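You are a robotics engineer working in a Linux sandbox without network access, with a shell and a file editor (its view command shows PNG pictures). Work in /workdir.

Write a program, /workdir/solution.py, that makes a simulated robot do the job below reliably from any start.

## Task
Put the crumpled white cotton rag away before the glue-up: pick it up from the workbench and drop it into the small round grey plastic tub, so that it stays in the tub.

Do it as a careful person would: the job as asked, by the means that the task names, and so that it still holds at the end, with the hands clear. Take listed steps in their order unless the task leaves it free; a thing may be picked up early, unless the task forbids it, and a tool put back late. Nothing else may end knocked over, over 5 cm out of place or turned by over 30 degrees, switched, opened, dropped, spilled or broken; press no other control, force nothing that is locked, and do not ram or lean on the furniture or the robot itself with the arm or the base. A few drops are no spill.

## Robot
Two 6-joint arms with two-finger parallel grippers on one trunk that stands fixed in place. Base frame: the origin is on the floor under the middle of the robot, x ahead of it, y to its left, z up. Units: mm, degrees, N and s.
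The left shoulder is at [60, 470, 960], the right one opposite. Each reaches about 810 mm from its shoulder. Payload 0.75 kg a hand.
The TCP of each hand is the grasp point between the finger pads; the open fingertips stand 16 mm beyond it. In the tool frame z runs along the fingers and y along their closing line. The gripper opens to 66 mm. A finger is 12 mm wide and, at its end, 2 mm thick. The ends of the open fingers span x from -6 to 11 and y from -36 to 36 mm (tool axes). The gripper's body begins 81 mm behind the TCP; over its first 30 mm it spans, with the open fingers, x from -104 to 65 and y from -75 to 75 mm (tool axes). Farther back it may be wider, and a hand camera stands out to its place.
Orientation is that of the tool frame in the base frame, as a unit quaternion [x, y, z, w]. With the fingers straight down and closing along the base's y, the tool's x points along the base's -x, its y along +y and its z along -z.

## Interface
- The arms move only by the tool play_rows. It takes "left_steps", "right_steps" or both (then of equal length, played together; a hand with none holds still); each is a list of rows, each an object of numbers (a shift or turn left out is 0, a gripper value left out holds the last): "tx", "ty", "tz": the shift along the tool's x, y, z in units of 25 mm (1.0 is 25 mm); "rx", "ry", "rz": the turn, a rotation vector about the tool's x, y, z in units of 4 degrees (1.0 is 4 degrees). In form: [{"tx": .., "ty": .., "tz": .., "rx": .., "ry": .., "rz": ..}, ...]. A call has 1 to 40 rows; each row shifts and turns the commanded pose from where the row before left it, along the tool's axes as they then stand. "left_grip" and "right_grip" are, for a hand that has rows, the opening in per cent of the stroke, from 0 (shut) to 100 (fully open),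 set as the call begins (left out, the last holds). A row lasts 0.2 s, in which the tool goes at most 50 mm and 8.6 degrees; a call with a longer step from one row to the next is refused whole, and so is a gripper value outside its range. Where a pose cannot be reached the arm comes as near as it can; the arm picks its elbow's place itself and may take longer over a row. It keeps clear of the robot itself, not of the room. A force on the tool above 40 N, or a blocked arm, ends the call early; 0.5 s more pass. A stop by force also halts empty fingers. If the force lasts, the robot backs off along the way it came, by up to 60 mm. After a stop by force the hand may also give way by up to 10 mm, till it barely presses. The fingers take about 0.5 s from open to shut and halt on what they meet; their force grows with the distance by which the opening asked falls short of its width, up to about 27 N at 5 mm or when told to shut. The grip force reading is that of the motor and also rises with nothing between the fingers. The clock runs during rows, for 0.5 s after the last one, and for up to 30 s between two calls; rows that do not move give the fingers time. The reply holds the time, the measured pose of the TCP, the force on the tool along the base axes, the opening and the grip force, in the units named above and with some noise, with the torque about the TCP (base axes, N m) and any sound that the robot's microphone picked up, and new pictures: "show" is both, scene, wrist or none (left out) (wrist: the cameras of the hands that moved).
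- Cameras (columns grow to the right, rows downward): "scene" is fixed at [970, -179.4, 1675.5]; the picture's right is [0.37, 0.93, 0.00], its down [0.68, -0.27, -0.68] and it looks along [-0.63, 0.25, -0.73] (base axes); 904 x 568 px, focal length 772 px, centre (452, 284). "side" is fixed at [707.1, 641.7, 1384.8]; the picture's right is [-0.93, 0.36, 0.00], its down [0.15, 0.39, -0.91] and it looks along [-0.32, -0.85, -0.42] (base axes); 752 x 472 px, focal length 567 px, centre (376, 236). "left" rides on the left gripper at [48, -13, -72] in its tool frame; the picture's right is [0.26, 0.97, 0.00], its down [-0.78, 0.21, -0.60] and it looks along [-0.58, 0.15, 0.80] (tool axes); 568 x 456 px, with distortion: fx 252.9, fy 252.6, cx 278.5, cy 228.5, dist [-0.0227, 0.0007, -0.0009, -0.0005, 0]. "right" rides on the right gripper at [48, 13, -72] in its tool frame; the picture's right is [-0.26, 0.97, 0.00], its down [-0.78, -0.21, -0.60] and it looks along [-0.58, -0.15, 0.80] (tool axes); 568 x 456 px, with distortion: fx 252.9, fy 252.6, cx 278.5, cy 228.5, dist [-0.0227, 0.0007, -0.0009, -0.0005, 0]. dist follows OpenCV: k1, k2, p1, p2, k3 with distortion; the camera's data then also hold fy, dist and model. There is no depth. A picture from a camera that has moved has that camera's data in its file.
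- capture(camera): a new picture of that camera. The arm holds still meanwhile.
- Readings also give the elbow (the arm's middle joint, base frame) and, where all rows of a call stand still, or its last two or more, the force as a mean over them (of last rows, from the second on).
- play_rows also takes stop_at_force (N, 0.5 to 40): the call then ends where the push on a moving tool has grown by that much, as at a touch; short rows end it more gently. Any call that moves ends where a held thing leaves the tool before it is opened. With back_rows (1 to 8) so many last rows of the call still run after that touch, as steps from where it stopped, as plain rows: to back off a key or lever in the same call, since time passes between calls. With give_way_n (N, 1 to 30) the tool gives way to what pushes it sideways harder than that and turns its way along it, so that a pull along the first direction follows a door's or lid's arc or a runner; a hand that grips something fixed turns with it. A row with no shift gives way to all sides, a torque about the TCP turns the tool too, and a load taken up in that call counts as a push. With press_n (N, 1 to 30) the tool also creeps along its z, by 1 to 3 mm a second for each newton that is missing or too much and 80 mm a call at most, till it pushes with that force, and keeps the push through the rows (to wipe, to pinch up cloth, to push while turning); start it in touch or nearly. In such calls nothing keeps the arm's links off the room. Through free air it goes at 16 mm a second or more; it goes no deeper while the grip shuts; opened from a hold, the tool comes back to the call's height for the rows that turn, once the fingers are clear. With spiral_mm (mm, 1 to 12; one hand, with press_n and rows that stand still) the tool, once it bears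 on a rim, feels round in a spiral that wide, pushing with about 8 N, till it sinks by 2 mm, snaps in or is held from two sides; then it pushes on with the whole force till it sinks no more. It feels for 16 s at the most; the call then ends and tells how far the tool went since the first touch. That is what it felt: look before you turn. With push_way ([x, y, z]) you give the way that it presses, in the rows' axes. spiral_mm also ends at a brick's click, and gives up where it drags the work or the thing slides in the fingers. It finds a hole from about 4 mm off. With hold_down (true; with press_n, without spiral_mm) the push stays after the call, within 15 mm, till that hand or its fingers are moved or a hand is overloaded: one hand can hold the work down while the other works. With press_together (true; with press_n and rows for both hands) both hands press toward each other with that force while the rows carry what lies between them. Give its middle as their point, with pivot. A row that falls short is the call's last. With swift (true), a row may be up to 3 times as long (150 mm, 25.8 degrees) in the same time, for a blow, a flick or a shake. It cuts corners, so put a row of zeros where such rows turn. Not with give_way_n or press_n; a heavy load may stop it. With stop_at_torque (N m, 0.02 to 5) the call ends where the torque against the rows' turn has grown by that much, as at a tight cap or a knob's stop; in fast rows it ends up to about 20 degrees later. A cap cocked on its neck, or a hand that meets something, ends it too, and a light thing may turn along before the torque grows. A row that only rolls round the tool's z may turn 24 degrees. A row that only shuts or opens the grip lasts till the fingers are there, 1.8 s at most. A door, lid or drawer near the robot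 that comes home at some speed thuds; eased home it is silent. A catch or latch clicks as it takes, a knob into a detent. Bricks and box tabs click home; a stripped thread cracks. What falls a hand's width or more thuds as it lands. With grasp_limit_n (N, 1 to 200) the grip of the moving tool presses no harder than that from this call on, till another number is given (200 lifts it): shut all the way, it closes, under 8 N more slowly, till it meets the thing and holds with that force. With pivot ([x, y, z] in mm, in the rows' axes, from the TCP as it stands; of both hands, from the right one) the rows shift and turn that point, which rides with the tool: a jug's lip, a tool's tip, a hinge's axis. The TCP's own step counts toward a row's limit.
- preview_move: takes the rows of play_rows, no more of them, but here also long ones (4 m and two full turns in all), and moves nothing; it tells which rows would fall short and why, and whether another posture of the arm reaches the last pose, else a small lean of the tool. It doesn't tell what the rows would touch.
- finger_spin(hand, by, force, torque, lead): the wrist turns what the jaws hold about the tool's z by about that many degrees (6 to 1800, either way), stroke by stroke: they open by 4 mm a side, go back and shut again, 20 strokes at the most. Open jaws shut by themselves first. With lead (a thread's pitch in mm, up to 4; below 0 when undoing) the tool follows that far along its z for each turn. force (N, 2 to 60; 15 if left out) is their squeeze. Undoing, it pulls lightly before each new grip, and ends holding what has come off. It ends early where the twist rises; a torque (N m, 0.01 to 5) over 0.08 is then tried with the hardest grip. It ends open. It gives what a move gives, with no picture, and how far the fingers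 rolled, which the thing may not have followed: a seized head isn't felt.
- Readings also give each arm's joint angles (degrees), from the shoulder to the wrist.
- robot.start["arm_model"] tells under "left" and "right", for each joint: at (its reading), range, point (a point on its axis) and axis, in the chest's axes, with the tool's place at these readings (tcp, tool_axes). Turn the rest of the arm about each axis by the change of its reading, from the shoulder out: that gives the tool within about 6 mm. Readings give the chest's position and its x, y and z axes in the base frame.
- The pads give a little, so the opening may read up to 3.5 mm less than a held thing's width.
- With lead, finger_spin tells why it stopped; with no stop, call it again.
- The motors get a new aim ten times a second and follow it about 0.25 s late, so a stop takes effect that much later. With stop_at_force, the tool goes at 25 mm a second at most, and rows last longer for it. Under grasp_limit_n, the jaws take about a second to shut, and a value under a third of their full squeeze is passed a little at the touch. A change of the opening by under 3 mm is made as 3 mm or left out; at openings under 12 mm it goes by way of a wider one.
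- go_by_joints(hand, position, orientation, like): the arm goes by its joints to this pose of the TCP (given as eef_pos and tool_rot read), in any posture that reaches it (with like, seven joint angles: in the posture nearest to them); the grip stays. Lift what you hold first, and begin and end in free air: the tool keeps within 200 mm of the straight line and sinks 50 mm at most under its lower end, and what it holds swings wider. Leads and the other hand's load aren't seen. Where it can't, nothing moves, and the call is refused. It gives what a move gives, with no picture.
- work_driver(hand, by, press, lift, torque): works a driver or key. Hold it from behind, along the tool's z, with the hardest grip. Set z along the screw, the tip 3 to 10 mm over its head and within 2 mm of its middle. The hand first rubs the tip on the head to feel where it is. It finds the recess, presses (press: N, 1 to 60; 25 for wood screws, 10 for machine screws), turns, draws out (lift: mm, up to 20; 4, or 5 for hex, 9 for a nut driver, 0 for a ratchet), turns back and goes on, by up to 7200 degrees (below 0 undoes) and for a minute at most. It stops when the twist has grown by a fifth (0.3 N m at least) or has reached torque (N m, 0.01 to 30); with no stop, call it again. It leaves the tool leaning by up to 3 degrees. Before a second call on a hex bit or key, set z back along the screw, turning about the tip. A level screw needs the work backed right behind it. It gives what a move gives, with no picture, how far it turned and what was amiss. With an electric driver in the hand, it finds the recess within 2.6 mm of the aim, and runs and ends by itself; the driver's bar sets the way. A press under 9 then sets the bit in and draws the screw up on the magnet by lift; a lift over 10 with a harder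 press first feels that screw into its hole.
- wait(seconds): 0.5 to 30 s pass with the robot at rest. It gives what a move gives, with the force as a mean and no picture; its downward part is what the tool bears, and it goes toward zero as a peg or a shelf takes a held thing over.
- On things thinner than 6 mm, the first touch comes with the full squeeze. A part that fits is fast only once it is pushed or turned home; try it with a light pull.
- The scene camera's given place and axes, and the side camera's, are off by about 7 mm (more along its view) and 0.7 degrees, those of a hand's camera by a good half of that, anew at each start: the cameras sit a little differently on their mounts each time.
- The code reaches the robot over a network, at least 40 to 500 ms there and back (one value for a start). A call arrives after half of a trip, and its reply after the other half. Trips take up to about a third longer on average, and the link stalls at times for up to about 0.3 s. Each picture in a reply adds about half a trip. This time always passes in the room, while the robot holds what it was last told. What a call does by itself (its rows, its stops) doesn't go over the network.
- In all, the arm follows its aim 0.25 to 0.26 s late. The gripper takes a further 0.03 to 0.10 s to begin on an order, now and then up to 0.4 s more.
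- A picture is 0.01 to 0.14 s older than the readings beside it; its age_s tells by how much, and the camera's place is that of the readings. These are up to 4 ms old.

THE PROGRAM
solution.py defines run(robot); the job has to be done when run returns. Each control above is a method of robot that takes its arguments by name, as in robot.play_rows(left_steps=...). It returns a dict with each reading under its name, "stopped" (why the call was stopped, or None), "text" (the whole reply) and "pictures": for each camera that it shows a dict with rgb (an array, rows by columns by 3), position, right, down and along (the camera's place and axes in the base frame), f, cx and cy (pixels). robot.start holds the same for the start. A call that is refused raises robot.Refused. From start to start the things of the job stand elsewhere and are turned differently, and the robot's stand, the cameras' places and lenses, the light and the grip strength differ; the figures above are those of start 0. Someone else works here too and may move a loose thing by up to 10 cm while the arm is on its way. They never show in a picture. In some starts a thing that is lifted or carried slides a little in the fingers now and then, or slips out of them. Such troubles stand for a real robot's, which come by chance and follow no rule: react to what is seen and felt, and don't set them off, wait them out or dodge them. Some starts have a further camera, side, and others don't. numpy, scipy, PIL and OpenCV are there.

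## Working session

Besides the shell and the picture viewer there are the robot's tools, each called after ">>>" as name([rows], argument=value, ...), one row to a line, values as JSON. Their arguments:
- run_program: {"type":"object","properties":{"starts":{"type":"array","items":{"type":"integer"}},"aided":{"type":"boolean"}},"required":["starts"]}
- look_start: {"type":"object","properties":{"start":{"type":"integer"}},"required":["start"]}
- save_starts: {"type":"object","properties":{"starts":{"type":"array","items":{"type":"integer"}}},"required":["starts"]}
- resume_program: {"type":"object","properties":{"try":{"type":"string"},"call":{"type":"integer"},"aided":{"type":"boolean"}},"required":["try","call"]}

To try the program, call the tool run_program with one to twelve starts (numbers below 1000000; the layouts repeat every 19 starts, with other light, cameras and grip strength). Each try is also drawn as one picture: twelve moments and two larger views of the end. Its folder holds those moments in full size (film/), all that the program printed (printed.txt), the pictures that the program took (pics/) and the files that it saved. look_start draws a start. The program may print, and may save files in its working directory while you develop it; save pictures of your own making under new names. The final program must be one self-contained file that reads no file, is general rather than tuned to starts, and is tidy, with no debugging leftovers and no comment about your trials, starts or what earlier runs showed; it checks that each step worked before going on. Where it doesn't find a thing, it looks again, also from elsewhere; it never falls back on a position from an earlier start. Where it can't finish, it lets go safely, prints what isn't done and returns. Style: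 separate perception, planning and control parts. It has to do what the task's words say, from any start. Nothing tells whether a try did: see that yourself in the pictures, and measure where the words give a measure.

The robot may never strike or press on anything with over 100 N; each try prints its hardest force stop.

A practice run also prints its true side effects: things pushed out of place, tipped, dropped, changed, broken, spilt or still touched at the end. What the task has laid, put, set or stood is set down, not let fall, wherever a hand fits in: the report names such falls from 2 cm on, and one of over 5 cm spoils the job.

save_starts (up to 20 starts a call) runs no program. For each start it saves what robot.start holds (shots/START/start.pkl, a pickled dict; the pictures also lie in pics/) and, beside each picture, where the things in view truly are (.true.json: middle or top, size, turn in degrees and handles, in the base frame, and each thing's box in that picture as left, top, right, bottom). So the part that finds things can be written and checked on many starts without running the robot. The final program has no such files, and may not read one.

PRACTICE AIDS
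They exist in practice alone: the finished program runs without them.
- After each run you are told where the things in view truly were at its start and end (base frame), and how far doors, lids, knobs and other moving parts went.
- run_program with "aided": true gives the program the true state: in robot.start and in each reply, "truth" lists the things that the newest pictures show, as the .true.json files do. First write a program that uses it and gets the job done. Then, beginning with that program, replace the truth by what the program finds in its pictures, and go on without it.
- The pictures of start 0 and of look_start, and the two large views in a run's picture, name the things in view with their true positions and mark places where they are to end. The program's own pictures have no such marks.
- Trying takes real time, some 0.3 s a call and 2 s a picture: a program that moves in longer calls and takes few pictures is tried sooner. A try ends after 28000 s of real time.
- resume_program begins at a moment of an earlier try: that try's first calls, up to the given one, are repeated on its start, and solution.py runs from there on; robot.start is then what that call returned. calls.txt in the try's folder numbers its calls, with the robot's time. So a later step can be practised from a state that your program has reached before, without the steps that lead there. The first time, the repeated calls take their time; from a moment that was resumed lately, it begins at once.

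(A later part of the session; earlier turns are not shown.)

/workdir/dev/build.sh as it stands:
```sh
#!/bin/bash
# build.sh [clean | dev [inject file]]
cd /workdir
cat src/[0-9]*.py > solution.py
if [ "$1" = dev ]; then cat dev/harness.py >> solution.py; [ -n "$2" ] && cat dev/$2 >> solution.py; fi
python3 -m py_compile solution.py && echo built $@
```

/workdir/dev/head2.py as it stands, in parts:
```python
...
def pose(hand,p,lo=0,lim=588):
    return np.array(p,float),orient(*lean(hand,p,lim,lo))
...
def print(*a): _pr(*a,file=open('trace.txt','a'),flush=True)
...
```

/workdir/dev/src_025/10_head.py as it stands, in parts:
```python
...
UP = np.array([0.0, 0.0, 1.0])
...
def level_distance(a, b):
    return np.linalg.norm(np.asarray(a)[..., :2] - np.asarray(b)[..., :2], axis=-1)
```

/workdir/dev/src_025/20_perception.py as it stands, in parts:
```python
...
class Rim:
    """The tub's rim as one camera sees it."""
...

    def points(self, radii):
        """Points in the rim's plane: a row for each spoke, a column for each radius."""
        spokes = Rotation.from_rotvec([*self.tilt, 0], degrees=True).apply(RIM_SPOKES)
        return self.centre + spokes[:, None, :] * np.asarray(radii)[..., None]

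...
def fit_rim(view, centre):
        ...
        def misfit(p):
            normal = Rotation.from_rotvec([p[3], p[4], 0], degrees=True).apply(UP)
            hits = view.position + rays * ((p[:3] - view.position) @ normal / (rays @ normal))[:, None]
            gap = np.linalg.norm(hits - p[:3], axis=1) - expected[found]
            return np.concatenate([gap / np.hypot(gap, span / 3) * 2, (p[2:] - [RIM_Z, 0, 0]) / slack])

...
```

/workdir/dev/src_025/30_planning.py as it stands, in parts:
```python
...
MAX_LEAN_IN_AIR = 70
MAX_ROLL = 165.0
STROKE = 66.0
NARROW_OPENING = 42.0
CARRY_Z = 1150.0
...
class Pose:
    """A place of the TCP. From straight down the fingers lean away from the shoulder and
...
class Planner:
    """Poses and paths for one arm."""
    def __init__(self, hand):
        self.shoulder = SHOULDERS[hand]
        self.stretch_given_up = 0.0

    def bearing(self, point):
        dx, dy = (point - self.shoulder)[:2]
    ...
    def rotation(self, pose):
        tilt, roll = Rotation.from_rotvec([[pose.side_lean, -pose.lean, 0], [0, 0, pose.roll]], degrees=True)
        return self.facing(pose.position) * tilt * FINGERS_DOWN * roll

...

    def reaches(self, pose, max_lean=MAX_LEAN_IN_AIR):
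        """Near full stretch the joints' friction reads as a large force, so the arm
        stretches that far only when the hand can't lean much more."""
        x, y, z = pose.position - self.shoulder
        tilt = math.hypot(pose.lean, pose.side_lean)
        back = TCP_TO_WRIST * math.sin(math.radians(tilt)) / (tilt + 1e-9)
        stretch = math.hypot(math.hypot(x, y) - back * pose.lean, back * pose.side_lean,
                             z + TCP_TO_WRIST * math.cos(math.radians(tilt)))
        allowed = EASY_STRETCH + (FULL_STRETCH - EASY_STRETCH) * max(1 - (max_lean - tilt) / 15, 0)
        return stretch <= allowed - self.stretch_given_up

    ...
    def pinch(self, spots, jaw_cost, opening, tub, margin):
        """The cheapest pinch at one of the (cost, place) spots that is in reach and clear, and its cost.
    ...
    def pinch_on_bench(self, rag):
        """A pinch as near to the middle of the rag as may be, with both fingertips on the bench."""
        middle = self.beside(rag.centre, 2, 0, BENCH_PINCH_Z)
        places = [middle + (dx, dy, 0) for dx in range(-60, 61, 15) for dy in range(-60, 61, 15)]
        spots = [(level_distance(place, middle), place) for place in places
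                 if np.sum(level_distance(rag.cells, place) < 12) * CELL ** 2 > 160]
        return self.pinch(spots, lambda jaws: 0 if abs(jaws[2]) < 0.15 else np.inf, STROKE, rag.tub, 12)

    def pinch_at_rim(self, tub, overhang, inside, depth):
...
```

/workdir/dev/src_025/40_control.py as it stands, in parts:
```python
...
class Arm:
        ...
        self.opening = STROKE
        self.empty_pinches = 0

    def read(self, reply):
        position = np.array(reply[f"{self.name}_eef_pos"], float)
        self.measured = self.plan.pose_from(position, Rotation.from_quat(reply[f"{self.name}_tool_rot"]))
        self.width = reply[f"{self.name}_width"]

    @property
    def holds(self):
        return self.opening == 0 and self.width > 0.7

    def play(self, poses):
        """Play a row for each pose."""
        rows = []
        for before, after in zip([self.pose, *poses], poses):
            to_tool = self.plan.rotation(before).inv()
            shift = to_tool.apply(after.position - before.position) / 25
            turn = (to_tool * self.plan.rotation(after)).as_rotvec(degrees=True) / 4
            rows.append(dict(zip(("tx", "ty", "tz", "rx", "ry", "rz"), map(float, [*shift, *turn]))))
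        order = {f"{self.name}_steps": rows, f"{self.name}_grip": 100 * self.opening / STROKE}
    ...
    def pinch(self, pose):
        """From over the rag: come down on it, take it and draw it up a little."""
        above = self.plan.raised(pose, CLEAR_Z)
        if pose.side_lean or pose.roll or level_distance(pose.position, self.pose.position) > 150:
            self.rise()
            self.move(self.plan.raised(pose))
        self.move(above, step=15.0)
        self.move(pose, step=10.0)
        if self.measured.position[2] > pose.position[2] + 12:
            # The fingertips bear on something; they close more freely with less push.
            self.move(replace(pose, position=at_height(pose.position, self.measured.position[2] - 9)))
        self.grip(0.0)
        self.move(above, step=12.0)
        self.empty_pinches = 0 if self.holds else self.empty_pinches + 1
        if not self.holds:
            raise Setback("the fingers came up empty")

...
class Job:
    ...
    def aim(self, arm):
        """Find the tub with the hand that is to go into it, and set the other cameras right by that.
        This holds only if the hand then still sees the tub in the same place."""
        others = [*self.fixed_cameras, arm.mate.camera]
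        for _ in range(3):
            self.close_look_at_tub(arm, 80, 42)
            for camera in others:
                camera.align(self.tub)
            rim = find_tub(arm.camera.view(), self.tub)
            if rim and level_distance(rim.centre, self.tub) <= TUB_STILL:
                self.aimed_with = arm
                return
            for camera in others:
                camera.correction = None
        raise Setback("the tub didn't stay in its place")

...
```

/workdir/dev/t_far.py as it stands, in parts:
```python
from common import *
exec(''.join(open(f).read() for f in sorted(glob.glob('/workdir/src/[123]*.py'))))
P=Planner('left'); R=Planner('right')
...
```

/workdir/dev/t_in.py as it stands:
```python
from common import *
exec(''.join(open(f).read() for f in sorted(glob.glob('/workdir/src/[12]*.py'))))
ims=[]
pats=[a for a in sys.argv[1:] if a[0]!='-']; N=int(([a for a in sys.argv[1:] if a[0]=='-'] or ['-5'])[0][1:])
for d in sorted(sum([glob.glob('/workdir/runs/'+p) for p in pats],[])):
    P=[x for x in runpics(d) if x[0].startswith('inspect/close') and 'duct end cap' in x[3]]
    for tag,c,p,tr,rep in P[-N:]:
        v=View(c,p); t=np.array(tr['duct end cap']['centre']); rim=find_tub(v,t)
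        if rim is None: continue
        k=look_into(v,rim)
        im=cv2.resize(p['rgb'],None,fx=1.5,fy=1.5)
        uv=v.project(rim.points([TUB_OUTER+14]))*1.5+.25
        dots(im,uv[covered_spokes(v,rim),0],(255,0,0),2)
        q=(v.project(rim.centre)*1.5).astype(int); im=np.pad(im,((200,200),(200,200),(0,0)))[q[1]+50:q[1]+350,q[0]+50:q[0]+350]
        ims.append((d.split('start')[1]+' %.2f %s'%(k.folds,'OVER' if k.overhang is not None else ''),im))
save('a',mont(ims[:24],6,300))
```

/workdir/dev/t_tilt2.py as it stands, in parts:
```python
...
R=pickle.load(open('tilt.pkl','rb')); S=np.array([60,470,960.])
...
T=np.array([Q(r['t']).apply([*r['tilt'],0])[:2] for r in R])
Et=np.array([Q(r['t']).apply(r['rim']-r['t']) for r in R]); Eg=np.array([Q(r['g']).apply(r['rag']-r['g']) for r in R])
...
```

```bash
cd /workdir/dev; sed -i 's/^ok=.*/ok=(np.linalg.norm(Et,axis=1)<40)\&(np.linalg.norm(Eg,axis=1)<70); print([(r["d"],e.round()) for r,e,o in zip(R,Eg,ok) if not o])/' t_tilt2.py; cat >> t_tilt2.py <<'EOF'
i=np.argsort(Eg[:,1])
for k in list(i[:10])+list(i[-10:]): print(R[k]['d'],'tilt',T[k],'tub',Et[k],'rag',Eg[k][:2])
print(np.corrcoef(np.c_[T,Et,Eg[:,:2]][ok].T))
EOF
python3 t_tilt2.py
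```

```text
[('014_start124', array([ 135., -116.,    5.]))]
n 86 tilt mean [0.54 0.07] sd [3.08 1.59]
tub mean [-1.29 -1.74  0.25] sd [5.78 4.64 5.24] 
 coef const/roll/pitch
 [[-1.51 -1.88  0.76]
 [ 0.7  -0.02 -0.64]
 [-2.11  2.16 -2.27]] 
 resid [4.09 3.11 3.37]
rag mean [-7.38 -0.45] sd [10.02  3.23] 
 coef const/roll/pitch
 [[-7.18 -0.69]
 [ 0.32  0.35]
 [-5.17  0.78]] 
 resid [5.55 2.81]
tub derotated [-1.07 -2.59  0.54] [4.72 6.69 4.19]
rag derotated 0 [-7.46 -1.28  5.  ] [10.04  5.11  0.  ] [21.96 12.23  0.  ]
rag derotated 1 [-7.4  -1.29  5.  ] [6.25 5.18 0.  ] [15.79 12.3   0.  ]
[22.03  9.34  0.  ]
014_start124 tilt [-2.9   0.35] tub [-9.14  6.56 -7.17] rag [ 134.89 -116.28]
013_start130 tilt [-6.41 -2.44] tub [  3.31 -11.71  12.51] rag [11.17 -8.24]
019_start139 tilt [ 4.24 -0.46] tub [ 4.73 -5.19 -0.04] rag [-8.08 -6.53]
013_start126 tilt [-3.17 -0.18] tub [-3.27 -5.59  3.86] rag [-7.21 -6.14]
020_start86 tilt [-4.84  2.34] tub [-9.91 -3.09  0.67] rag [-21.48  -5.9 ]
013_start123 tilt [-2.58 -1.06] tub [ 3.86 -5.14  2.37] rag [-3.12 -5.37]
027_start510 tilt [-6.35 -2.48] tub [-3.79 -5.03  9.12] rag [-6.22 -5.25]
019_start143 tilt [-3.54  1.53] tub [-11.2   -1.75  -2.52] rag [-23.05  -4.65]
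019_start153 tilt [ 0.49 -2.08] tub [ 7.11 -9.98  5.93] rag [13.34 -4.6 ]
023_start47 tilt [-3.11 -0.22] tub [-6.87 -4.32  7.17] rag [-8.46 -4.31]
023_start56 tilt [1.83 1.03] tub [ 1.49  3.28 -3.73] rag [-8.07  3.54]
013_start131 tilt [ 3.57 -3.08] tub [ 7.58 -3.5   1.83] rag [7.77 3.83]
019_start148 tilt [2.65 0.87] tub [-4.7   2.64  0.47] rag [-10.06   4.13]
019_start152 tilt [-0.39  3.2 ] tub [-11.08   5.86  -6.24] rag [-23.81   4.25]
023_start82 tilt [3.74 0.3 ] tub [ 4.75  4.9  -2.7 ] rag [-9.01  4.45]
013_start127 tilt [1.02 0.22] tub [-2.1   1.88 -3.79] rag [-8.59  4.52]
014_start135 tilt [-1.15  0.38] tub [-3.08  5.15  2.81] rag [-5.82  6.27]
013_start125 tilt [3.08 2.18] tub [-7.64  8.02 -7.96] rag [-19.05   6.64]
012_start114 tilt [-1.22  3.34] tub [-12.3    9.77 -11.23] rag [-27.99   7.39]
015_start49 tilt [2.68 2.75] tub [-11.12   8.73  -3.53] rag [-16.69   8.89]
[[ 1.   -0.06  0.41 -0.06 -0.34  0.14  0.31]
 [-0.06  1.   -0.6   0.74 -0.67 -0.83  0.37]
 [ 0.41 -0.6   1.   -0.45  0.16  0.69 -0.2 ]
 [-0.06  0.74 -0.45  1.   -0.66 -0.73  0.73]
 [-0.34 -0.67  0.16 -0.66  1.    0.74 -0.41]
 [ 0.14 -0.83  0.69 -0.73  0.74  1.   -0.24]
 [ 0.31  0.37 -0.2   0.73 -0.41 -0.24  1.  ]]
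```

```bash
cd /workdir; python3 - <<'EOF'
def sub(f,a,b):
    s=open(f).read(); assert s.count(a)==1,(f,a,s.count(a)); open(f,'w').write(s.replace(a,b))
c='src/40_control.py'; p='src/30_planning.py'; v='src/20_perception.py'
sub(v,'''    def points(self, radii):''','''    @property
    def normal(self):
        return Rotation.from_rotvec([*self.tilt, 0], degrees=True).apply(UP)

    def points(self, radii):''')
sub(v,'''            normal = Rotation.from_rotvec([p[3], p[4], 0], degrees=True).apply(UP)
''','''            normal = Rim(p[:3], p[3:]).normal
''')
sub(p,'MAX_ROLL = 165.0\n','MAX_ROLL = 165.0\nMAX_ROLL_TRIM = 10.0\n')
sub(p,'''        self.stretch_given_up = 0.0
''','''        self.stretch_given_up = 0.0
        self.roll_trim = 0.0
''')
sub(p,'''    def reaches(self, pose''','''    def trim_roll(self, pose, normal):
        """The wrist's reading is some degrees off. From the normal of something level, as the hand
        sees it at a leaning pose, find the roll that truly puts both fingertips at one height."""
        x, y, _ = self.rotation(pose).inv().apply(normal)
        self.roll_trim = np.clip(pose.roll + np.degrees(np.arctan(y / x)), -MAX_ROLL_TRIM, MAX_ROLL_TRIM)

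    def reaches(self, pose''')
sub(p,'''        return self.pinch(spots, lambda jaws: 0 if abs(jaws[2]) < 0.15 else np.inf, STROKE, rag.tub, 12)
''','''        pose, cost = self.pinch(spots, lambda jaws: 0 if abs(jaws[2]) < 0.15 else np.inf, STROKE, rag.tub, 12)
        return pose and replace(pose, roll=np.clip(pose.roll + self.roll_trim, -MAX_ROLL, MAX_ROLL)), cost
''')
sub(c,'''                self.aimed_with = arm
                return
''','''                arm.plan.trim_roll(arm.measured, rim.normal)
                self.aimed_with = arm
                return
''')
sub(c,'''        if pose.side_lean or pose.roll or level_distance(pose.position, self.pose.position) > 150:
''','''        turned = pose.side_lean or abs(pose.roll) > MAX_ROLL_TRIM
        if turned or level_distance(pose.position, self.pose.position) > 150:
''')
EOF
dev/build.sh dev; cd dev; python3 - <<'EOF'
from common import *
exec(''.join(open(f).read() for f in sorted(glob.glob('/workdir/src/[123]*.py'))))
P=Planner('left'); pose=Pose(np.array([375.,-82,1045]),42); n=Rim(np.zeros(3),np.array([-5.2,4.4])).normal
P.trim_roll(pose,n); print(P.roll_trim, P.rotation(pose).apply([0,1,0])@n, P.rotation(replace(pose,roll=P.roll_trim)).apply([0,1,0])@n)
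EOF
```

```text
built dev
-9.964397677920354 0.1114176801897689 1.6380314223736932e-17
```

>>> run_program(starts=[510,505,130,86,272,234,158,101,177,67,121,329], aided=true)

```text
start 510: the program ran to its end; ended at 63 s after 32 calls; force stops 0; side effects: none; picture: runs/028_start510/film.png
truly, at the start (base frame, mm): cotton rag middle [684.0, 67.0, 910.0], its own corners [[767.0, 48.0, 901.0], [660.0, 5.0, 901.0], [625.0, 12.0, 903.0], [651.0, 103.0, 901.0]], 44% lying open; duct end cap middle [408.0, -145.0, 933.0], turned 39.0 degrees
truly, at the end (base frame, mm): cotton rag middle [407.0, -140.0, 919.0], its own corners [[384.0, -173.0, 905.0], [382.0, -168.0, 909.0], [361.0, -156.0, 906.0], [409.0, -98.0, 905.0]], 28% lying open; duct end cap middle [408.0, -145.0, 933.0], turned 39.0 degrees
The rag lies in the tub.

start 505: the program ran to its end; ended at 72 s after 34 calls; force stops 0; side effects: none; picture: runs/028_start505/film.png
truly, at the start (base frame, mm): cotton rag middle [684.0, 217.0, 910.0], its own corners [[767.0, 198.0, 901.0], [660.0, 156.0, 901.0], [625.0, 163.0, 903.0], [651.0, 253.0, 901.0]], 44% lying open; duct end cap middle [463.0, -32.0, 933.0], turned -91.0 degrees; glue brush middle [600.0, -520.0, 993.0], turned 179.0 degrees; brush tin middle [600.0, -540.0, 945.0], turned -180.0 degrees; beech tenon middle [588.0, -479.0, 906.0], turned -27.0 degrees; beech tenon middle [588.0, -446.0, 906.0], turned 12.0 degrees; beech tenon middle [588.0, -406.0, 906.0], turned -46.0 degrees; beech tenon middle [588.0, -373.0, 906.0], turned 93.0 degrees; glue bottle cap middle [600.0, -745.0, 1053.0], turned -110.0 degrees; glue dish middle [605.0, -645.0, 916.0], turned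 180.0 degrees
truly, at the end (base frame, mm): cotton rag middle [464.0, -36.0, 918.0], its own corners [[447.0, -53.0, 905.0], [433.0, -65.0, 905.0], [413.0, -46.0, 920.0], [459.0, 6.0, 905.0]], 28% lying open; duct end cap middle [463.0, -32.0, 933.0], turned -91.0 degrees; glue brush middle [600.0, -520.0, 993.0], turned 179.0 degrees; brush tin middle [600.0, -540.0, 945.0], turned -180.0 degrees; beech tenon middle [588.0, -479.0, 906.0], turned -27.0 degrees; beech tenon middle [588.0, -446.0, 906.0], turned 12.0 degrees; beech tenon middle [588.0, -406.0, 906.0], turned -46.0 degrees; beech tenon middle [588.0, -373.0, 906.0], turned 93.0 degrees; glue bottle cap middle [600.0, -745.0, 1053.0], turned -110.0 degrees; glue dish middle [605.0, -645.0, 916.0], turned 180.0 degrees; glue bottle middle [600.0, -745.0, 979.0], turned -110.0 degrees
The rag lies in the tub.

start 130: the program ran to its end; ended at 76 s after 32 calls; force stops 0; side effects: none; picture: runs/028_start130/film.png
truly, at the start (base frame, mm): cotton rag middle [684.0, 67.0, 910.0], its own corners [[767.0, 48.0, 901.0], [660.0, 6.0, 901.0], [625.0, 13.0, 903.0], [651.0, 103.0, 901.0]], 44% lying open; duct end cap middle [408.0, -145.0, 933.0], turned 39.0 degrees
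truly, at the end (base frame, mm): cotton rag middle [401.0, -139.0, 920.0], its own corners [[366.0, -163.0, 905.0], [369.0, -160.0, 907.0], [357.0, -148.0, 917.0], [408.0, -92.0, 935.0]], 27% lying open; duct end cap middle [408.0, -145.0, 933.0], turned 39.0 degrees
The rag lies in the tub.

start 86: the program ran to its end; ended at 71 s after 31 calls; force stops 0; side effects: none; picture: runs/028_start86/film.png
truly, at the start (base frame, mm): cotton rag middle [734.0, 167.0, 910.0], its own corners [[817.0, 148.0, 901.0], [710.0, 106.0, 901.0], [675.0, 113.0, 903.0], [701.0, 203.0, 901.0]], 44% lying open; duct end cap middle [531.0, -47.0, 933.0], turned 157.0 degrees
truly, at the end (base frame, mm): cotton rag middle [527.0, -56.0, 918.0], its own corners [[506.0, -67.0, 905.0], [502.0, -79.0, 905.0], [479.0, -51.0, 916.0], [522.0, -14.0, 905.0]], 27% lying open; duct end cap middle [531.0, -47.0, 933.0], turned 157.0 degrees
The rag lies in the tub.

start 272: the program ran to its end; ended at 59 s after 31 calls; force stops 0; side effects: none; picture: runs/028_start272/film.png
truly, at the start (base frame, mm): cotton rag middle [684.0, 67.0, 910.0], its own corners [[767.0, 48.0, 901.0], [660.0, 5.0, 901.0], [625.0, 12.0, 903.0], [651.0, 103.0, 901.0]], 44% lying open; duct end cap middle [583.0, -62.0, 933.0], turned -98.0 degrees
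truly, at the end (base frame, mm): cotton rag middle [585.0, -59.0, 932.0], its own corners [[616.0, -63.0, 905.0], [587.0, -100.0, 905.0], [574.0, -100.0, 905.0], [542.0, -31.0, 928.0]], 25% lying open; duct end cap middle [583.0, -62.0, 933.0], turned -98.0 degrees
The rag lies in the tub.

start 234: the program ran to its end; ended at 59 s after 31 calls; force stops 0; side effects: none; picture: runs/028_start234/film.png
truly, at the start (base frame, mm): cotton rag middle [684.0, 67.0, 910.0], its own corners [[767.0, 48.0, 901.0], [660.0, 6.0, 901.0], [625.0, 13.0, 903.0], [651.0, 103.0, 901.0]], 44% lying open; duct end cap middle [583.0, -62.0, 933.0], turned -98.0 degrees
truly, at the end (base frame, mm): cotton rag middle [590.0, -54.0, 922.0], its own corners [[609.0, -100.0, 905.0], [600.0, -91.0, 905.0], [555.0, -95.0, 909.0], [568.0, -12.0, 931.0]], 26% lying open; duct end cap middle [583.0, -62.0, 933.0], turned -98.0 degrees
The rag lies in the tub.

start 158: the program ran to its end; ended at 68 s after 31 calls; force stops 0; side effects: none; picture: runs/028_start158/film.png
truly, at the start (base frame, mm): cotton rag middle [684.0, 67.0, 910.0], its own corners [[767.0, 48.0, 901.0], [660.0, 5.0, 901.0], [625.0, 12.0, 903.0], [651.0, 103.0, 901.0]], 44% lying open; duct end cap middle [583.0, -62.0, 933.0], turned -98.0 degrees
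truly, at the end (base frame, mm): cotton rag middle [589.0, -55.0, 921.0], its own corners [[607.0, -90.0, 905.0], [577.0, -94.0, 905.0], [544.0, -93.0, 910.0], [558.0, -19.0, 929.0]], 27% lying open; duct end cap middle [583.0, -62.0, 933.0], turned -98.0 degrees
The rag lies in the tub.

start 101: the program ran to its end; ended at 62 s after 31 calls; force stops 0; side effects: none; picture: runs/028_start101/film.png
truly, at the start (base frame, mm): cotton rag middle [684.0, 67.0, 910.0], its own corners [[767.0, 48.0, 901.0], [660.0, 6.0, 901.0], [625.0, 13.0, 903.0], [651.0, 103.0, 901.0]], 44% lying open; duct end cap middle [583.0, -62.0, 933.0], turned -98.0 degrees
truly, at the end (base frame, mm): cotton rag middle [590.0, -59.0, 921.0], its own corners [[618.0, -80.0, 905.0], [569.0, -98.0, 905.0], [544.0, -82.0, 908.0], [581.0, -17.0, 928.0]], 26% lying open; duct end cap middle [583.0, -62.0, 933.0], turned -98.0 degrees
The rag lies in the tub.

start 177: the program ran to its end; ended at 73 s after 31 calls; force stops 0; side effects: none; picture: runs/028_start177/film.png
truly, at the start (base frame, mm): cotton rag middle [684.0, 67.0, 910.0], its own corners [[767.0, 48.0, 901.0], [660.0, 5.0, 901.0], [625.0, 12.0, 903.0], [651.0, 103.0, 901.0]], 44% lying open; duct end cap middle [583.0, -62.0, 933.0], turned -98.0 degrees
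truly, at the end (base frame, mm): cotton rag middle [592.0, -57.0, 921.0], its own corners [[614.0, -85.0, 905.0], [577.0, -100.0, 905.0], [541.0, -87.0, 907.0], [589.0, -14.0, 941.0]], 28% lying open; duct end cap middle [583.0, -62.0, 933.0], turned -98.0 degrees
The rag lies in the tub.

start 67: the program ran to its end; ended at 64 s after 31 calls; force stops 0; side effects: none; picture: runs/028_start67/film.png
truly, at the start (base frame, mm): cotton rag middle [734.0, 167.0, 910.0], its own corners [[817.0, 148.0, 901.0], [710.0, 106.0, 901.0], [675.0, 113.0, 903.0], [701.0, 203.0, 901.0]], 44% lying open; duct end cap middle [531.0, -47.0, 933.0], turned 157.0 degrees
truly, at the end (base frame, mm): cotton rag middle [533.0, -50.0, 920.0], its own corners [[508.0, -79.0, 905.0], [500.0, -69.0, 906.0], [480.0, -43.0, 914.0], [529.0, -16.0, 905.0]], 27% lying open; duct end cap middle [531.0, -47.0, 933.0], turned 157.0 degrees
The rag lies in the tub.

start 121: the program ran to its end; ended at 70 s after 38 calls; force stops 0; side effects: none; picture: runs/028_start121/film.png
truly, at the start (base frame, mm): cotton rag middle [684.0, 167.0, 910.0], its own corners [[767.0, 148.0, 901.0], [660.0, 105.0, 901.0], [625.0, 112.0, 903.0], [651.0, 203.0, 901.0]], 44% lying open; duct end cap middle [437.0, -113.0, 933.0], turned -30.0 degrees; tape measure middle [600.0, -250.0, 933.0], turned -140.0 degrees
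truly, at the end (base frame, mm): cotton rag middle [443.0, -114.0, 929.0], its own corners [[461.0, -115.0, 905.0], [405.0, -129.0, 905.0], [390.0, -117.0, 905.0], [419.0, -76.0, 942.0]], 26% lying open; duct end cap middle [437.0, -113.0, 933.0], turned -30.0 degrees; tape measure middle [600.0, -250.0, 933.0], turned -140.0 degrees
The rag lies in the tub.

start 329: the program ran to its end; ended at 121 s after 52 calls; force stops 0; side effects: none; picture: runs/028_start329/film.png
truly, at the start (base frame, mm): cotton rag middle [684.0, 67.0, 910.0], its own corners [[767.0, 48.0, 901.0], [660.0, 6.0, 901.0], [625.0, 13.0, 903.0], [651.0, 103.0, 901.0]], 44% lying open; duct end cap middle [583.0, -62.0, 933.0], turned -98.0 degrees
truly, at the end (base frame, mm): cotton rag middle [579.0, -63.0, 921.0], its own corners [[626.0, -93.0, 966.0], [620.0, -62.0, 905.0], [578.0, -108.0, 906.0], [549.0, -26.0, 908.0]], 27% lying open; duct end cap middle [583.0, -62.0, 933.0], turned -98.0 degrees
The rag lies in the tub.
```

```bash
cd /workdir/dev; python3 stats2.py '028*' | head -19; python3 sumry.py '028_start329' '028_start121'; grep -E "SETBACK|cap left|find_tub left" ../runs/028_start121/trace.txt | cut -c1-110 | head -20; python3 t_in.py '028*' -2
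```

```text
12 empty []
roll pitch lean dx dy z w hx hy hz far
-9 -4 4 [-5.5, -0.3, 53.0, -14.8, 2.0, 923.0, 3.6, 15.0, -2.5, -33.2, 51.0] sd [0.3, 11.1, 6.1, 5.4]
2 4 2 [3.4, 0.1, 42.5, -16.0, -5.5, 917.5, 3.6, 16.5, 3.0, -18.0, 50.5] sd [0.1, 1.5, 6.0, 0.0]
4 9 6 [4.8, 0.1, 50.3, -16.3, -9.2, 916.3, 3.9, 17.7, 6.7, -16.2, 54.3] sd [0.4, 3.3, 0.7, 3.1]
-6.3 -2.5 028:510 53 -16 -1 928 3.3 16 2 -40 48 
-6.0 -2.5 028:130 59 -1 -2 929 4.2 -3 5 -37 53 
-5.1 2.0 028:67 50 -18 9 917 3.5 20 -8 -29 51 
-4.5 1.9 028:86 50 -24 2 918 3.6 27 -9 -27 52 
3.1 1.2 028:505 32 -15 1 918 3.5 15 -3 -18 52 
3.6 -0.9 028:177 53 -17 -12 917 3.8 18 9 -18 49 
4.2 0.3 028:234 53 -15 -10 917 3.5 18 7 -18 52 
4.5 -0.7 028:272 53 -19 -11 917 3.6 18 7 -17 51 
4.5 -0.4 028:158 53 -16 -11 917 3.8 19 6 -15 50 
4.7 -0.5 028:101 53 -18 -13 917 4.3 18 8 -20 45 
4.7 -0.1 028:329 56 -8 -6 916 4.6 11 6 -17 81 
6.0 2.2 028:121 34 -22 -4 914 3.5 22 6 -10 47 
-6.3 -2.5 028:510 53 -16 -1 928 3.3 16 2 -40 48 
-6.0 -2.5 028:130 59 -1 -2 929 4.2 -3 5 -37 53 
028_start121 F 31 []
      tub [ 437 -113] d 6 z 929 top 966.0 far corner (47, 905) folds 0.33 
028_start329 F 35 []
      tub [583 -62] d 20 z 934 top 978.0 far corner (81, 946) folds 0.31 OVER 0
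         pinch r r 27 z -16 [40, -23, -150] w 2.3
      tub [583 -62] d 4 z 921 top 966.0 far corner (53, 966) folds 0.21 
   cap left pick_from_bench/aim/close_look_at_tub TRUE rag [684.0, 167.0, 910.0] top 939.0 tub [437.0, -113.0]
       find_tub left -> [ 440. -107.  961.] tilt [ 5.  -3.6] seen 0.92
   cap left pick_from_bench/aim/close_look_at_tub TRUE rag [684.0, 167.0, 910.0] top 939.0 tub [437.0, -113.0]
       find_tub left -> [ 436. -108.  957.] tilt [ 5.1 -3.8] seen 0.94
   cap left pick_from_bench/aim TRUE rag [684.0, 167.0, 910.0] top 939.0 tub [437.0, -113.0] corners [(421, 90
       find_tub left -> [ 436. -108.  957.] tilt [ 5.1 -3.8] seen 0.95
   cap left pick_from_bench/close_look_at_rag TRUE rag [684.0, 167.0, 910.0] top 939.0 tub [437.0, -113.0] cor
       find_tub left -> None
```

View /workdir/dev/a.png

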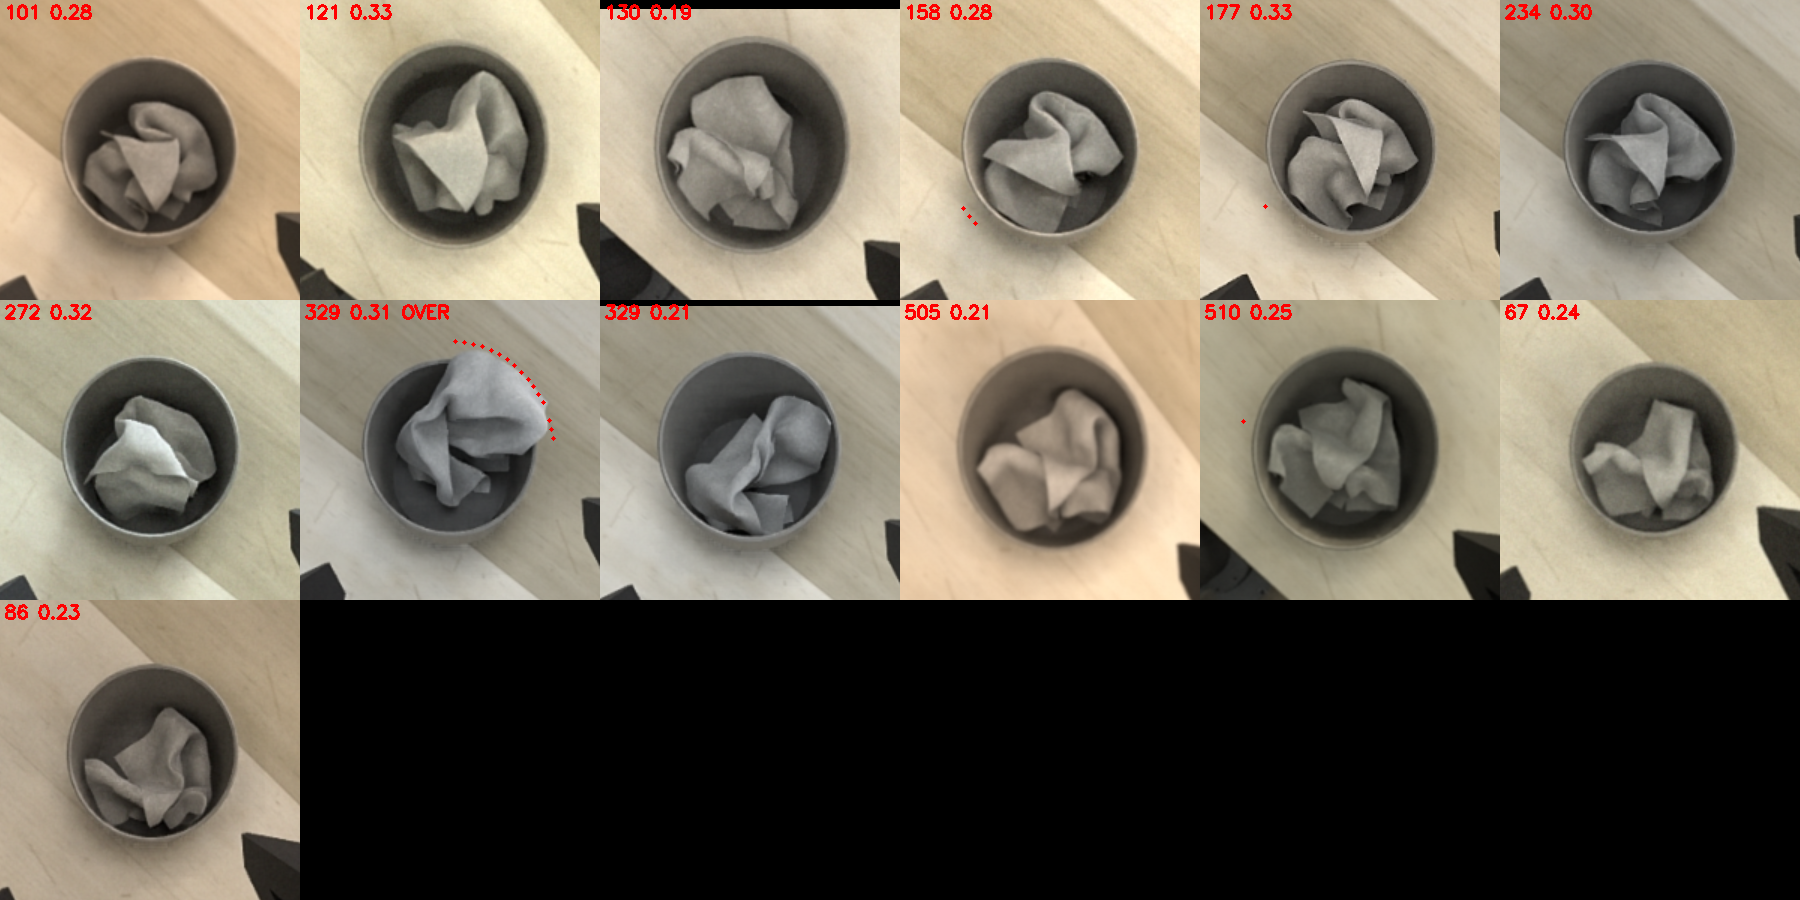

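```bash
cd /workdir; cp -r src dev/src_028; dev/build.sh clean; awk 'length>120' solution.py | wc -l; grep -cE "open\(|pickle|truth|_inject|HARNESS" solution.py; md5sum solution.py
```

```text
built clean
0
0
77e0c4ed68619ac0427aa3216cbc9bb4  solution.py
```

>>> run_program(starts=[600,601,602,603,604,605,606,607,608,609,610,611], aided=false)

```text
start 600: the program ran to its end; ended at 70 s after 31 calls; force stops 0; side effects: none; picture: runs/029_start600/film.png
truly, at the start (base frame, mm): cotton rag middle [684.0, 217.0, 910.0], its own corners [[767.0, 198.0, 901.0], [660.0, 156.0, 901.0], [625.0, 163.0, 903.0], [651.0, 253.0, 901.0]], 44% lying open; duct end cap middle [463.0, -32.0, 933.0], turned -91.0 degrees; tape measure middle [600.0, -200.0, 933.0], turned -140.0 degrees
truly, at the end (base frame, mm): cotton rag middle [465.0, -31.0, 919.0], its own corners [[467.0, -42.0, 905.0], [431.0, -50.0, 905.0], [413.0, -22.0, 912.0], [445.0, -3.0, 913.0]], 23% lying open; duct end cap middle [463.0, -32.0, 933.0], turned -91.0 degrees; tape measure middle [600.0, -200.0, 933.0], turned -140.0 degrees
The rag lies in the tub.

start 601: the program ran to its end; ended at 78 s after 35 calls; force stops 0; side effects: none; picture: runs/029_start601/film.png
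truly, at the start (base frame, mm): cotton rag middle [684.0, 117.0, 910.0], its own corners [[767.0, 98.0, 901.0], [660.0, 55.0, 901.0], [625.0, 62.0, 903.0], [651.0, 153.0, 901.0]], 44% lying open; duct end cap middle [468.0, -50.0, 933.0], turned 87.0 degrees; tape measure middle [600.0, -300.0, 933.0], turned -140.0 degrees
truly, at the end (base frame, mm): cotton rag middle [464.0, -46.0, 919.0], its own corners [[462.0, -96.0, 905.0], [440.0, -83.0, 905.0], [425.0, -79.0, 930.0], [450.0, -1.0, 941.0]], 30% lying open; duct end cap middle [468.0, -50.0, 933.0], turned 87.0 degrees; tape measure middle [600.0, -300.0, 933.0], turned -140.0 degrees
The rag lies in the tub.

start 602: the program ran to its end; ended at 68 s after 32 calls; force stops 0; side effects: none; picture: runs/029_start602/film.png
truly, at the start (base frame, mm): cotton rag middle [734.0, 167.0, 910.0], its own corners [[817.0, 148.0, 901.0], [710.0, 105.0, 901.0], [675.0, 112.0, 903.0], [701.0, 203.0, 901.0]], 44% lying open; duct end cap middle [501.0, -116.0, 933.0], turned -178.0 degrees
truly, at the end (base frame, mm): cotton rag middle [507.0, -110.0, 921.0], its own corners [[511.0, -158.0, 905.0], [470.0, -138.0, 905.0], [450.0, -125.0, 916.0], [500.0, -65.0, 915.0]], 28% lying open; duct end cap middle [501.0, -116.0, 933.0], turned -178.0 degrees
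The rag lies in the tub.

start 603: the program ran to its end; ended at 69 s after 32 calls; force stops 0; side effects: none; picture: runs/029_start603/film.png
truly, at the start (base frame, mm): cotton rag middle [684.0, 167.0, 910.0], its own corners [[767.0, 148.0, 901.0], [660.0, 106.0, 901.0], [625.0, 113.0, 903.0], [651.0, 203.0, 901.0]], 44% lying open; duct end cap middle [397.0, -52.0, 933.0], turned -160.0 degrees; glue brush middle [600.0, -570.0, 993.0], turned 179.0 degrees; beech tenon middle [588.0, -456.0, 906.0], turned -46.0 degrees; beech tenon middle [588.0, -496.0, 906.0], turned 12.0 degrees; beech tenon middle [588.0, -423.0, 906.0], turned 93.0 degrees; beech tenon middle [588.0, -529.0, 906.0], turned -27.0 degrees; brush tin middle [600.0, -590.0, 945.0], turned -180.0 degrees; tape measure middle [600.0, -250.0, 933.0], turned -140.0 degrees
truly, at the end (base frame, mm): cotton rag middle [389.0, -44.0, 923.0], its own corners [[432.0, -82.0, 913.0], [352.0, -73.0, 909.0], [349.0, -73.0, 938.0], [398.0, 1.0, 954.0]], 27% lying open; duct end cap middle [397.0, -52.0, 933.0], turned -160.0 degrees; glue brush middle [600.0, -570.0, 993.0], turned 179.0 degrees; beech tenon middle [588.0, -456.0, 906.0], turned -46.0 degrees; beech tenon middle [588.0, -496.0, 906.0], turned 12.0 degrees; beech tenon middle [588.0, -423.0, 906.0], turned 93.0 degrees; beech tenon middle [588.0, -529.0, 906.0], turned -27.0 degrees; brush tin middle [600.0, -590.0, 945.0], turned -180.0 degrees; tape measure middle [600.0, -250.0, 933.0], turned -140.0 degrees; glue dish middle [605.0, -695.0, 916.0], turned 180.0 degrees
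The rag lies in the tub.

start 604: the program ran to its end; ended at 62 s after 31 calls; force stops 0; side effects: none; picture: runs/029_start604/film.png
truly, at the start (base frame, mm): cotton rag middle [684.0, 167.0, 910.0], its own corners [[767.0, 148.0, 901.0], [660.0, 106.0, 901.0], [625.0, 113.0, 903.0], [651.0, 203.0, 901.0]], 44% lying open; duct end cap middle [446.0, -104.0, 933.0], turned 50.0 degrees; tape measure middle [600.0, -250.0, 933.0], turned -140.0 degrees
truly, at the end (base frame, mm): cotton rag middle [460.0, -99.0, 919.0], its own corners [[453.0, -156.0, 937.0], [460.0, -132.0, 905.0], [420.0, -124.0, 910.0], [454.0, -53.0, 913.0]], 26% lying open; duct end cap middle [446.0, -104.0, 933.0], turned 50.0 degrees; tape measure middle [600.0, -250.0, 933.0], turned -140.0 degrees
The rag lies in the tub.

start 605: the program ran to its end; ended at 73 s after 32 calls; force stops 0; side effects: none; picture: runs/029_start605/film.png
truly, at the start (base frame, mm): cotton rag middle [684.0, 67.0, 910.0], its own corners [[767.0, 48.0, 901.0], [660.0, 6.0, 901.0], [625.0, 13.0, 903.0], [651.0, 103.0, 901.0]], 44% lying open; duct end cap middle [408.0, -145.0, 933.0], turned 39.0 degrees; tape measure middle [600.0, -350.0, 933.0], turned -140.0 degrees
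truly, at the end (base frame, mm): cotton rag middle [394.0, -136.0, 927.0], its own corners [[451.0, -161.0, 908.0], [360.0, -150.0, 907.0], [358.0, -161.0, 950.0], [419.0, -94.0, 935.0]], 25% lying open; duct end cap middle [407.0, -144.0, 933.0], turned 40.0 degrees; tape measure middle [600.0, -350.0, 933.0], turned -140.0 degrees
The rag lies in the tub.

start 606: the program ran to its end; ended at 62 s after 32 calls; force stops 0; side effects: none; picture: runs/029_start606/film.png
truly, at the start (base frame, mm): cotton rag middle [684.0, 217.0, 910.0], its own corners [[767.0, 198.0, 901.0], [660.0, 156.0, 901.0], [625.0, 163.0, 903.0], [651.0, 253.0, 901.0]], 44% lying open; duct end cap middle [539.0, -76.0, 933.0], turned 85.0 degrees; tape measure middle [600.0, -200.0, 933.0], turned -140.0 degrees
truly, at the end (base frame, mm): cotton rag middle [541.0, -70.0, 920.0], its own corners [[551.0, -122.0, 905.0], [550.0, -91.0, 905.0], [515.0, -93.0, 909.0], [523.0, -26.0, 949.0]], 23% lying open; duct end cap middle [539.0, -76.0, 933.0], turned 85.0 degrees; tape measure middle [600.0, -200.0, 933.0], turned -140.0 degrees
The rag lies in the tub.

start 607: the program ran to its end; ended at 62 s after 30 calls; force stops 0; side effects: none; picture: runs/029_start607/film.png
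truly, at the start (base frame, mm): cotton rag middle [684.0, 117.0, 910.0], its own corners [[767.0, 98.0, 901.0], [660.0, 56.0, 901.0], [625.0, 63.0, 903.0], [651.0, 153.0, 901.0]], 44% lying open; duct end cap middle [487.0, 39.0, 933.0], turned 38.0 degrees; glue brush middle [600.0, -620.0, 993.0], turned 179.0 degrees; beech tenon middle [588.0, -473.0, 906.0], turned 93.0 degrees; beech tenon middle [588.0, -506.0, 906.0], turned -46.0 degrees; beech tenon middle [588.0, -546.0, 906.0], turned 12.0 degrees; beech tenon middle [588.0, -579.0, 906.0], turned -27.0 degrees; brush tin middle [600.0, -640.0, 945.0], turned -180.0 degrees; tape measure middle [600.0, -300.0, 933.0], turned -140.0 degrees
truly, at the end (base frame, mm): cotton rag middle [492.0, 42.0, 918.0], its own corners [[506.0, 18.0, 905.0], [460.0, 7.0, 905.0], [438.0, 24.0, 917.0], [481.0, 85.0, 920.0]], 27% lying open; duct end cap middle [487.0, 39.0, 933.0], turned 38.0 degrees; glue brush middle [600.0, -620.0, 993.0], turned 179.0 degrees; beech tenon middle [588.0, -473.0, 906.0], turned 93.0 degrees; beech tenon middle [588.0, -506.0, 906.0], turned -46.0 degrees; beech tenon middle [588.0, -546.0, 906.0], turned 12.0 degrees; beech tenon middle [588.0, -579.0, 906.0], turned -27.0 degrees; brush tin middle [600.0, -640.0, 945.0], turned -180.0 degrees; tape measure middle [600.0, -300.0, 933.0], turned -140.0 degrees
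The rag lies in the tub.

start 608: the program ran to its end; ended at 61 s after 31 calls; force stops 0; side effects: none; picture: runs/029_start608/film.png
truly, at the start (base frame, mm): cotton rag middle [684.0, 117.0, 910.0], its own corners [[767.0, 98.0, 901.0], [660.0, 55.0, 901.0], [625.0, 62.0, 903.0], [651.0, 153.0, 901.0]], 44% lying open; duct end cap middle [464.0, -127.0, 933.0], turned 42.0 degrees; tape measure middle [600.0, -300.0, 933.0], turned -140.0 degrees
truly, at the end (base frame, mm): cotton rag middle [467.0, -125.0, 921.0], its own corners [[467.0, -173.0, 905.0], [429.0, -154.0, 905.0], [413.0, -132.0, 913.0], [462.0, -81.0, 905.0]], 29% lying open; duct end cap middle [464.0, -127.0, 933.0], turned 42.0 degrees; tape measure middle [600.0, -300.0, 933.0], turned -140.0 degrees
The rag lies in the tub.

start 609: the program ran to its end; ended at 78 s after 32 calls; force stops 0; side effects: none; picture: runs/029_start609/film.png
truly, at the start (base frame, mm): cotton rag middle [734.0, 167.0, 910.0], its own corners [[817.0, 148.0, 901.0], [710.0, 106.0, 901.0], [675.0, 113.0, 903.0], [701.0, 203.0, 901.0]], 44% lying open; duct end cap middle [513.0, -15.0, 933.0], turned -80.0 degrees; glue brush middle [650.0, -570.0, 993.0], turned 179.0 degrees; beech tenon middle [638.0, -456.0, 906.0], turned -46.0 degrees; beech tenon middle [638.0, -496.0, 906.0], turned 12.0 degrees; beech tenon middle [638.0, -423.0, 906.0], turned 93.0 degrees; beech tenon middle [638.0, -529.0, 906.0], turned -27.0 degrees; brush tin middle [650.0, -590.0, 945.0], turned -180.0 degrees
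truly, at the end (base frame, mm): cotton rag middle [517.0, -3.0, 921.0], its own corners [[508.0, -50.0, 905.0], [490.0, -24.0, 906.0], [463.0, -21.0, 912.0], [506.0, 37.0, 934.0]], 26% lying open; duct end cap middle [513.0, -15.0, 933.0], turned -80.0 degrees; glue brush middle [650.0, -570.0, 993.0], turned 179.0 degrees; beech tenon middle [638.0, -456.0, 906.0], turned -46.0 degrees; beech tenon middle [638.0, -496.0, 906.0], turned 12.0 degrees; beech tenon middle [638.0, -423.0, 906.0], turned 93.0 degrees; beech tenon middle [638.0, -529.0, 906.0], turned -27.0 degrees; brush tin middle [650.0, -590.0, 945.0], turned -180.0 degrees
The rag lies in the tub.

start 610: the program ran to its end; ended at 73 s after 38 calls; force stops 0; side effects: none; picture: runs/029_start610/film.png
truly, at the start (base frame, mm): cotton rag middle [684.0, 117.0, 910.0], its own corners [[767.0, 98.0, 901.0], [660.0, 56.0, 901.0], [625.0, 63.0, 903.0], [651.0, 153.0, 901.0]], 44% lying open; duct end cap middle [450.0, -104.0, 933.0], turned 178.0 degrees; tape measure middle [600.0, -300.0, 933.0], turned -140.0 degrees
truly, at the end (base frame, mm): cotton rag middle [439.0, -102.0, 918.0], its own corners [[422.0, -139.0, 905.0], [409.0, -135.0, 931.0], [402.0, -116.0, 959.0], [436.0, -55.0, 912.0]], 29% lying open; duct end cap middle [450.0, -104.0, 933.0], turned 178.0 degrees; tape measure middle [600.0, -300.0, 933.0], turned -140.0 degrees
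The rag lies in the tub.

start 611: the program ran to its end; ended at 60 s after 32 calls; force stops 0; side effects: none; picture: runs/029_start611/film.png
truly, at the start (base frame, mm): cotton rag middle [684.0, 117.0, 910.0], its own corners [[767.0, 98.0, 901.0], [660.0, 55.0, 901.0], [625.0, 62.0, 903.0], [651.0, 153.0, 901.0]], 44% lying open; duct end cap middle [515.0, -73.0, 933.0], turned 174.0 degrees; tape measure middle [600.0, -300.0, 933.0], turned -140.0 degrees
truly, at the end (base frame, mm): cotton rag middle [514.0, -78.0, 919.0], its own corners [[483.0, -113.0, 916.0], [494.0, -111.0, 908.0], [467.0, -87.0, 910.0], [529.0, -28.0, 905.0]], 29% lying open; duct end cap middle [515.0, -73.0, 933.0], turned 174.0 degrees; tape measure middle [600.0, -300.0, 933.0], turned -140.0 degrees
The rag lies in the tub.
```

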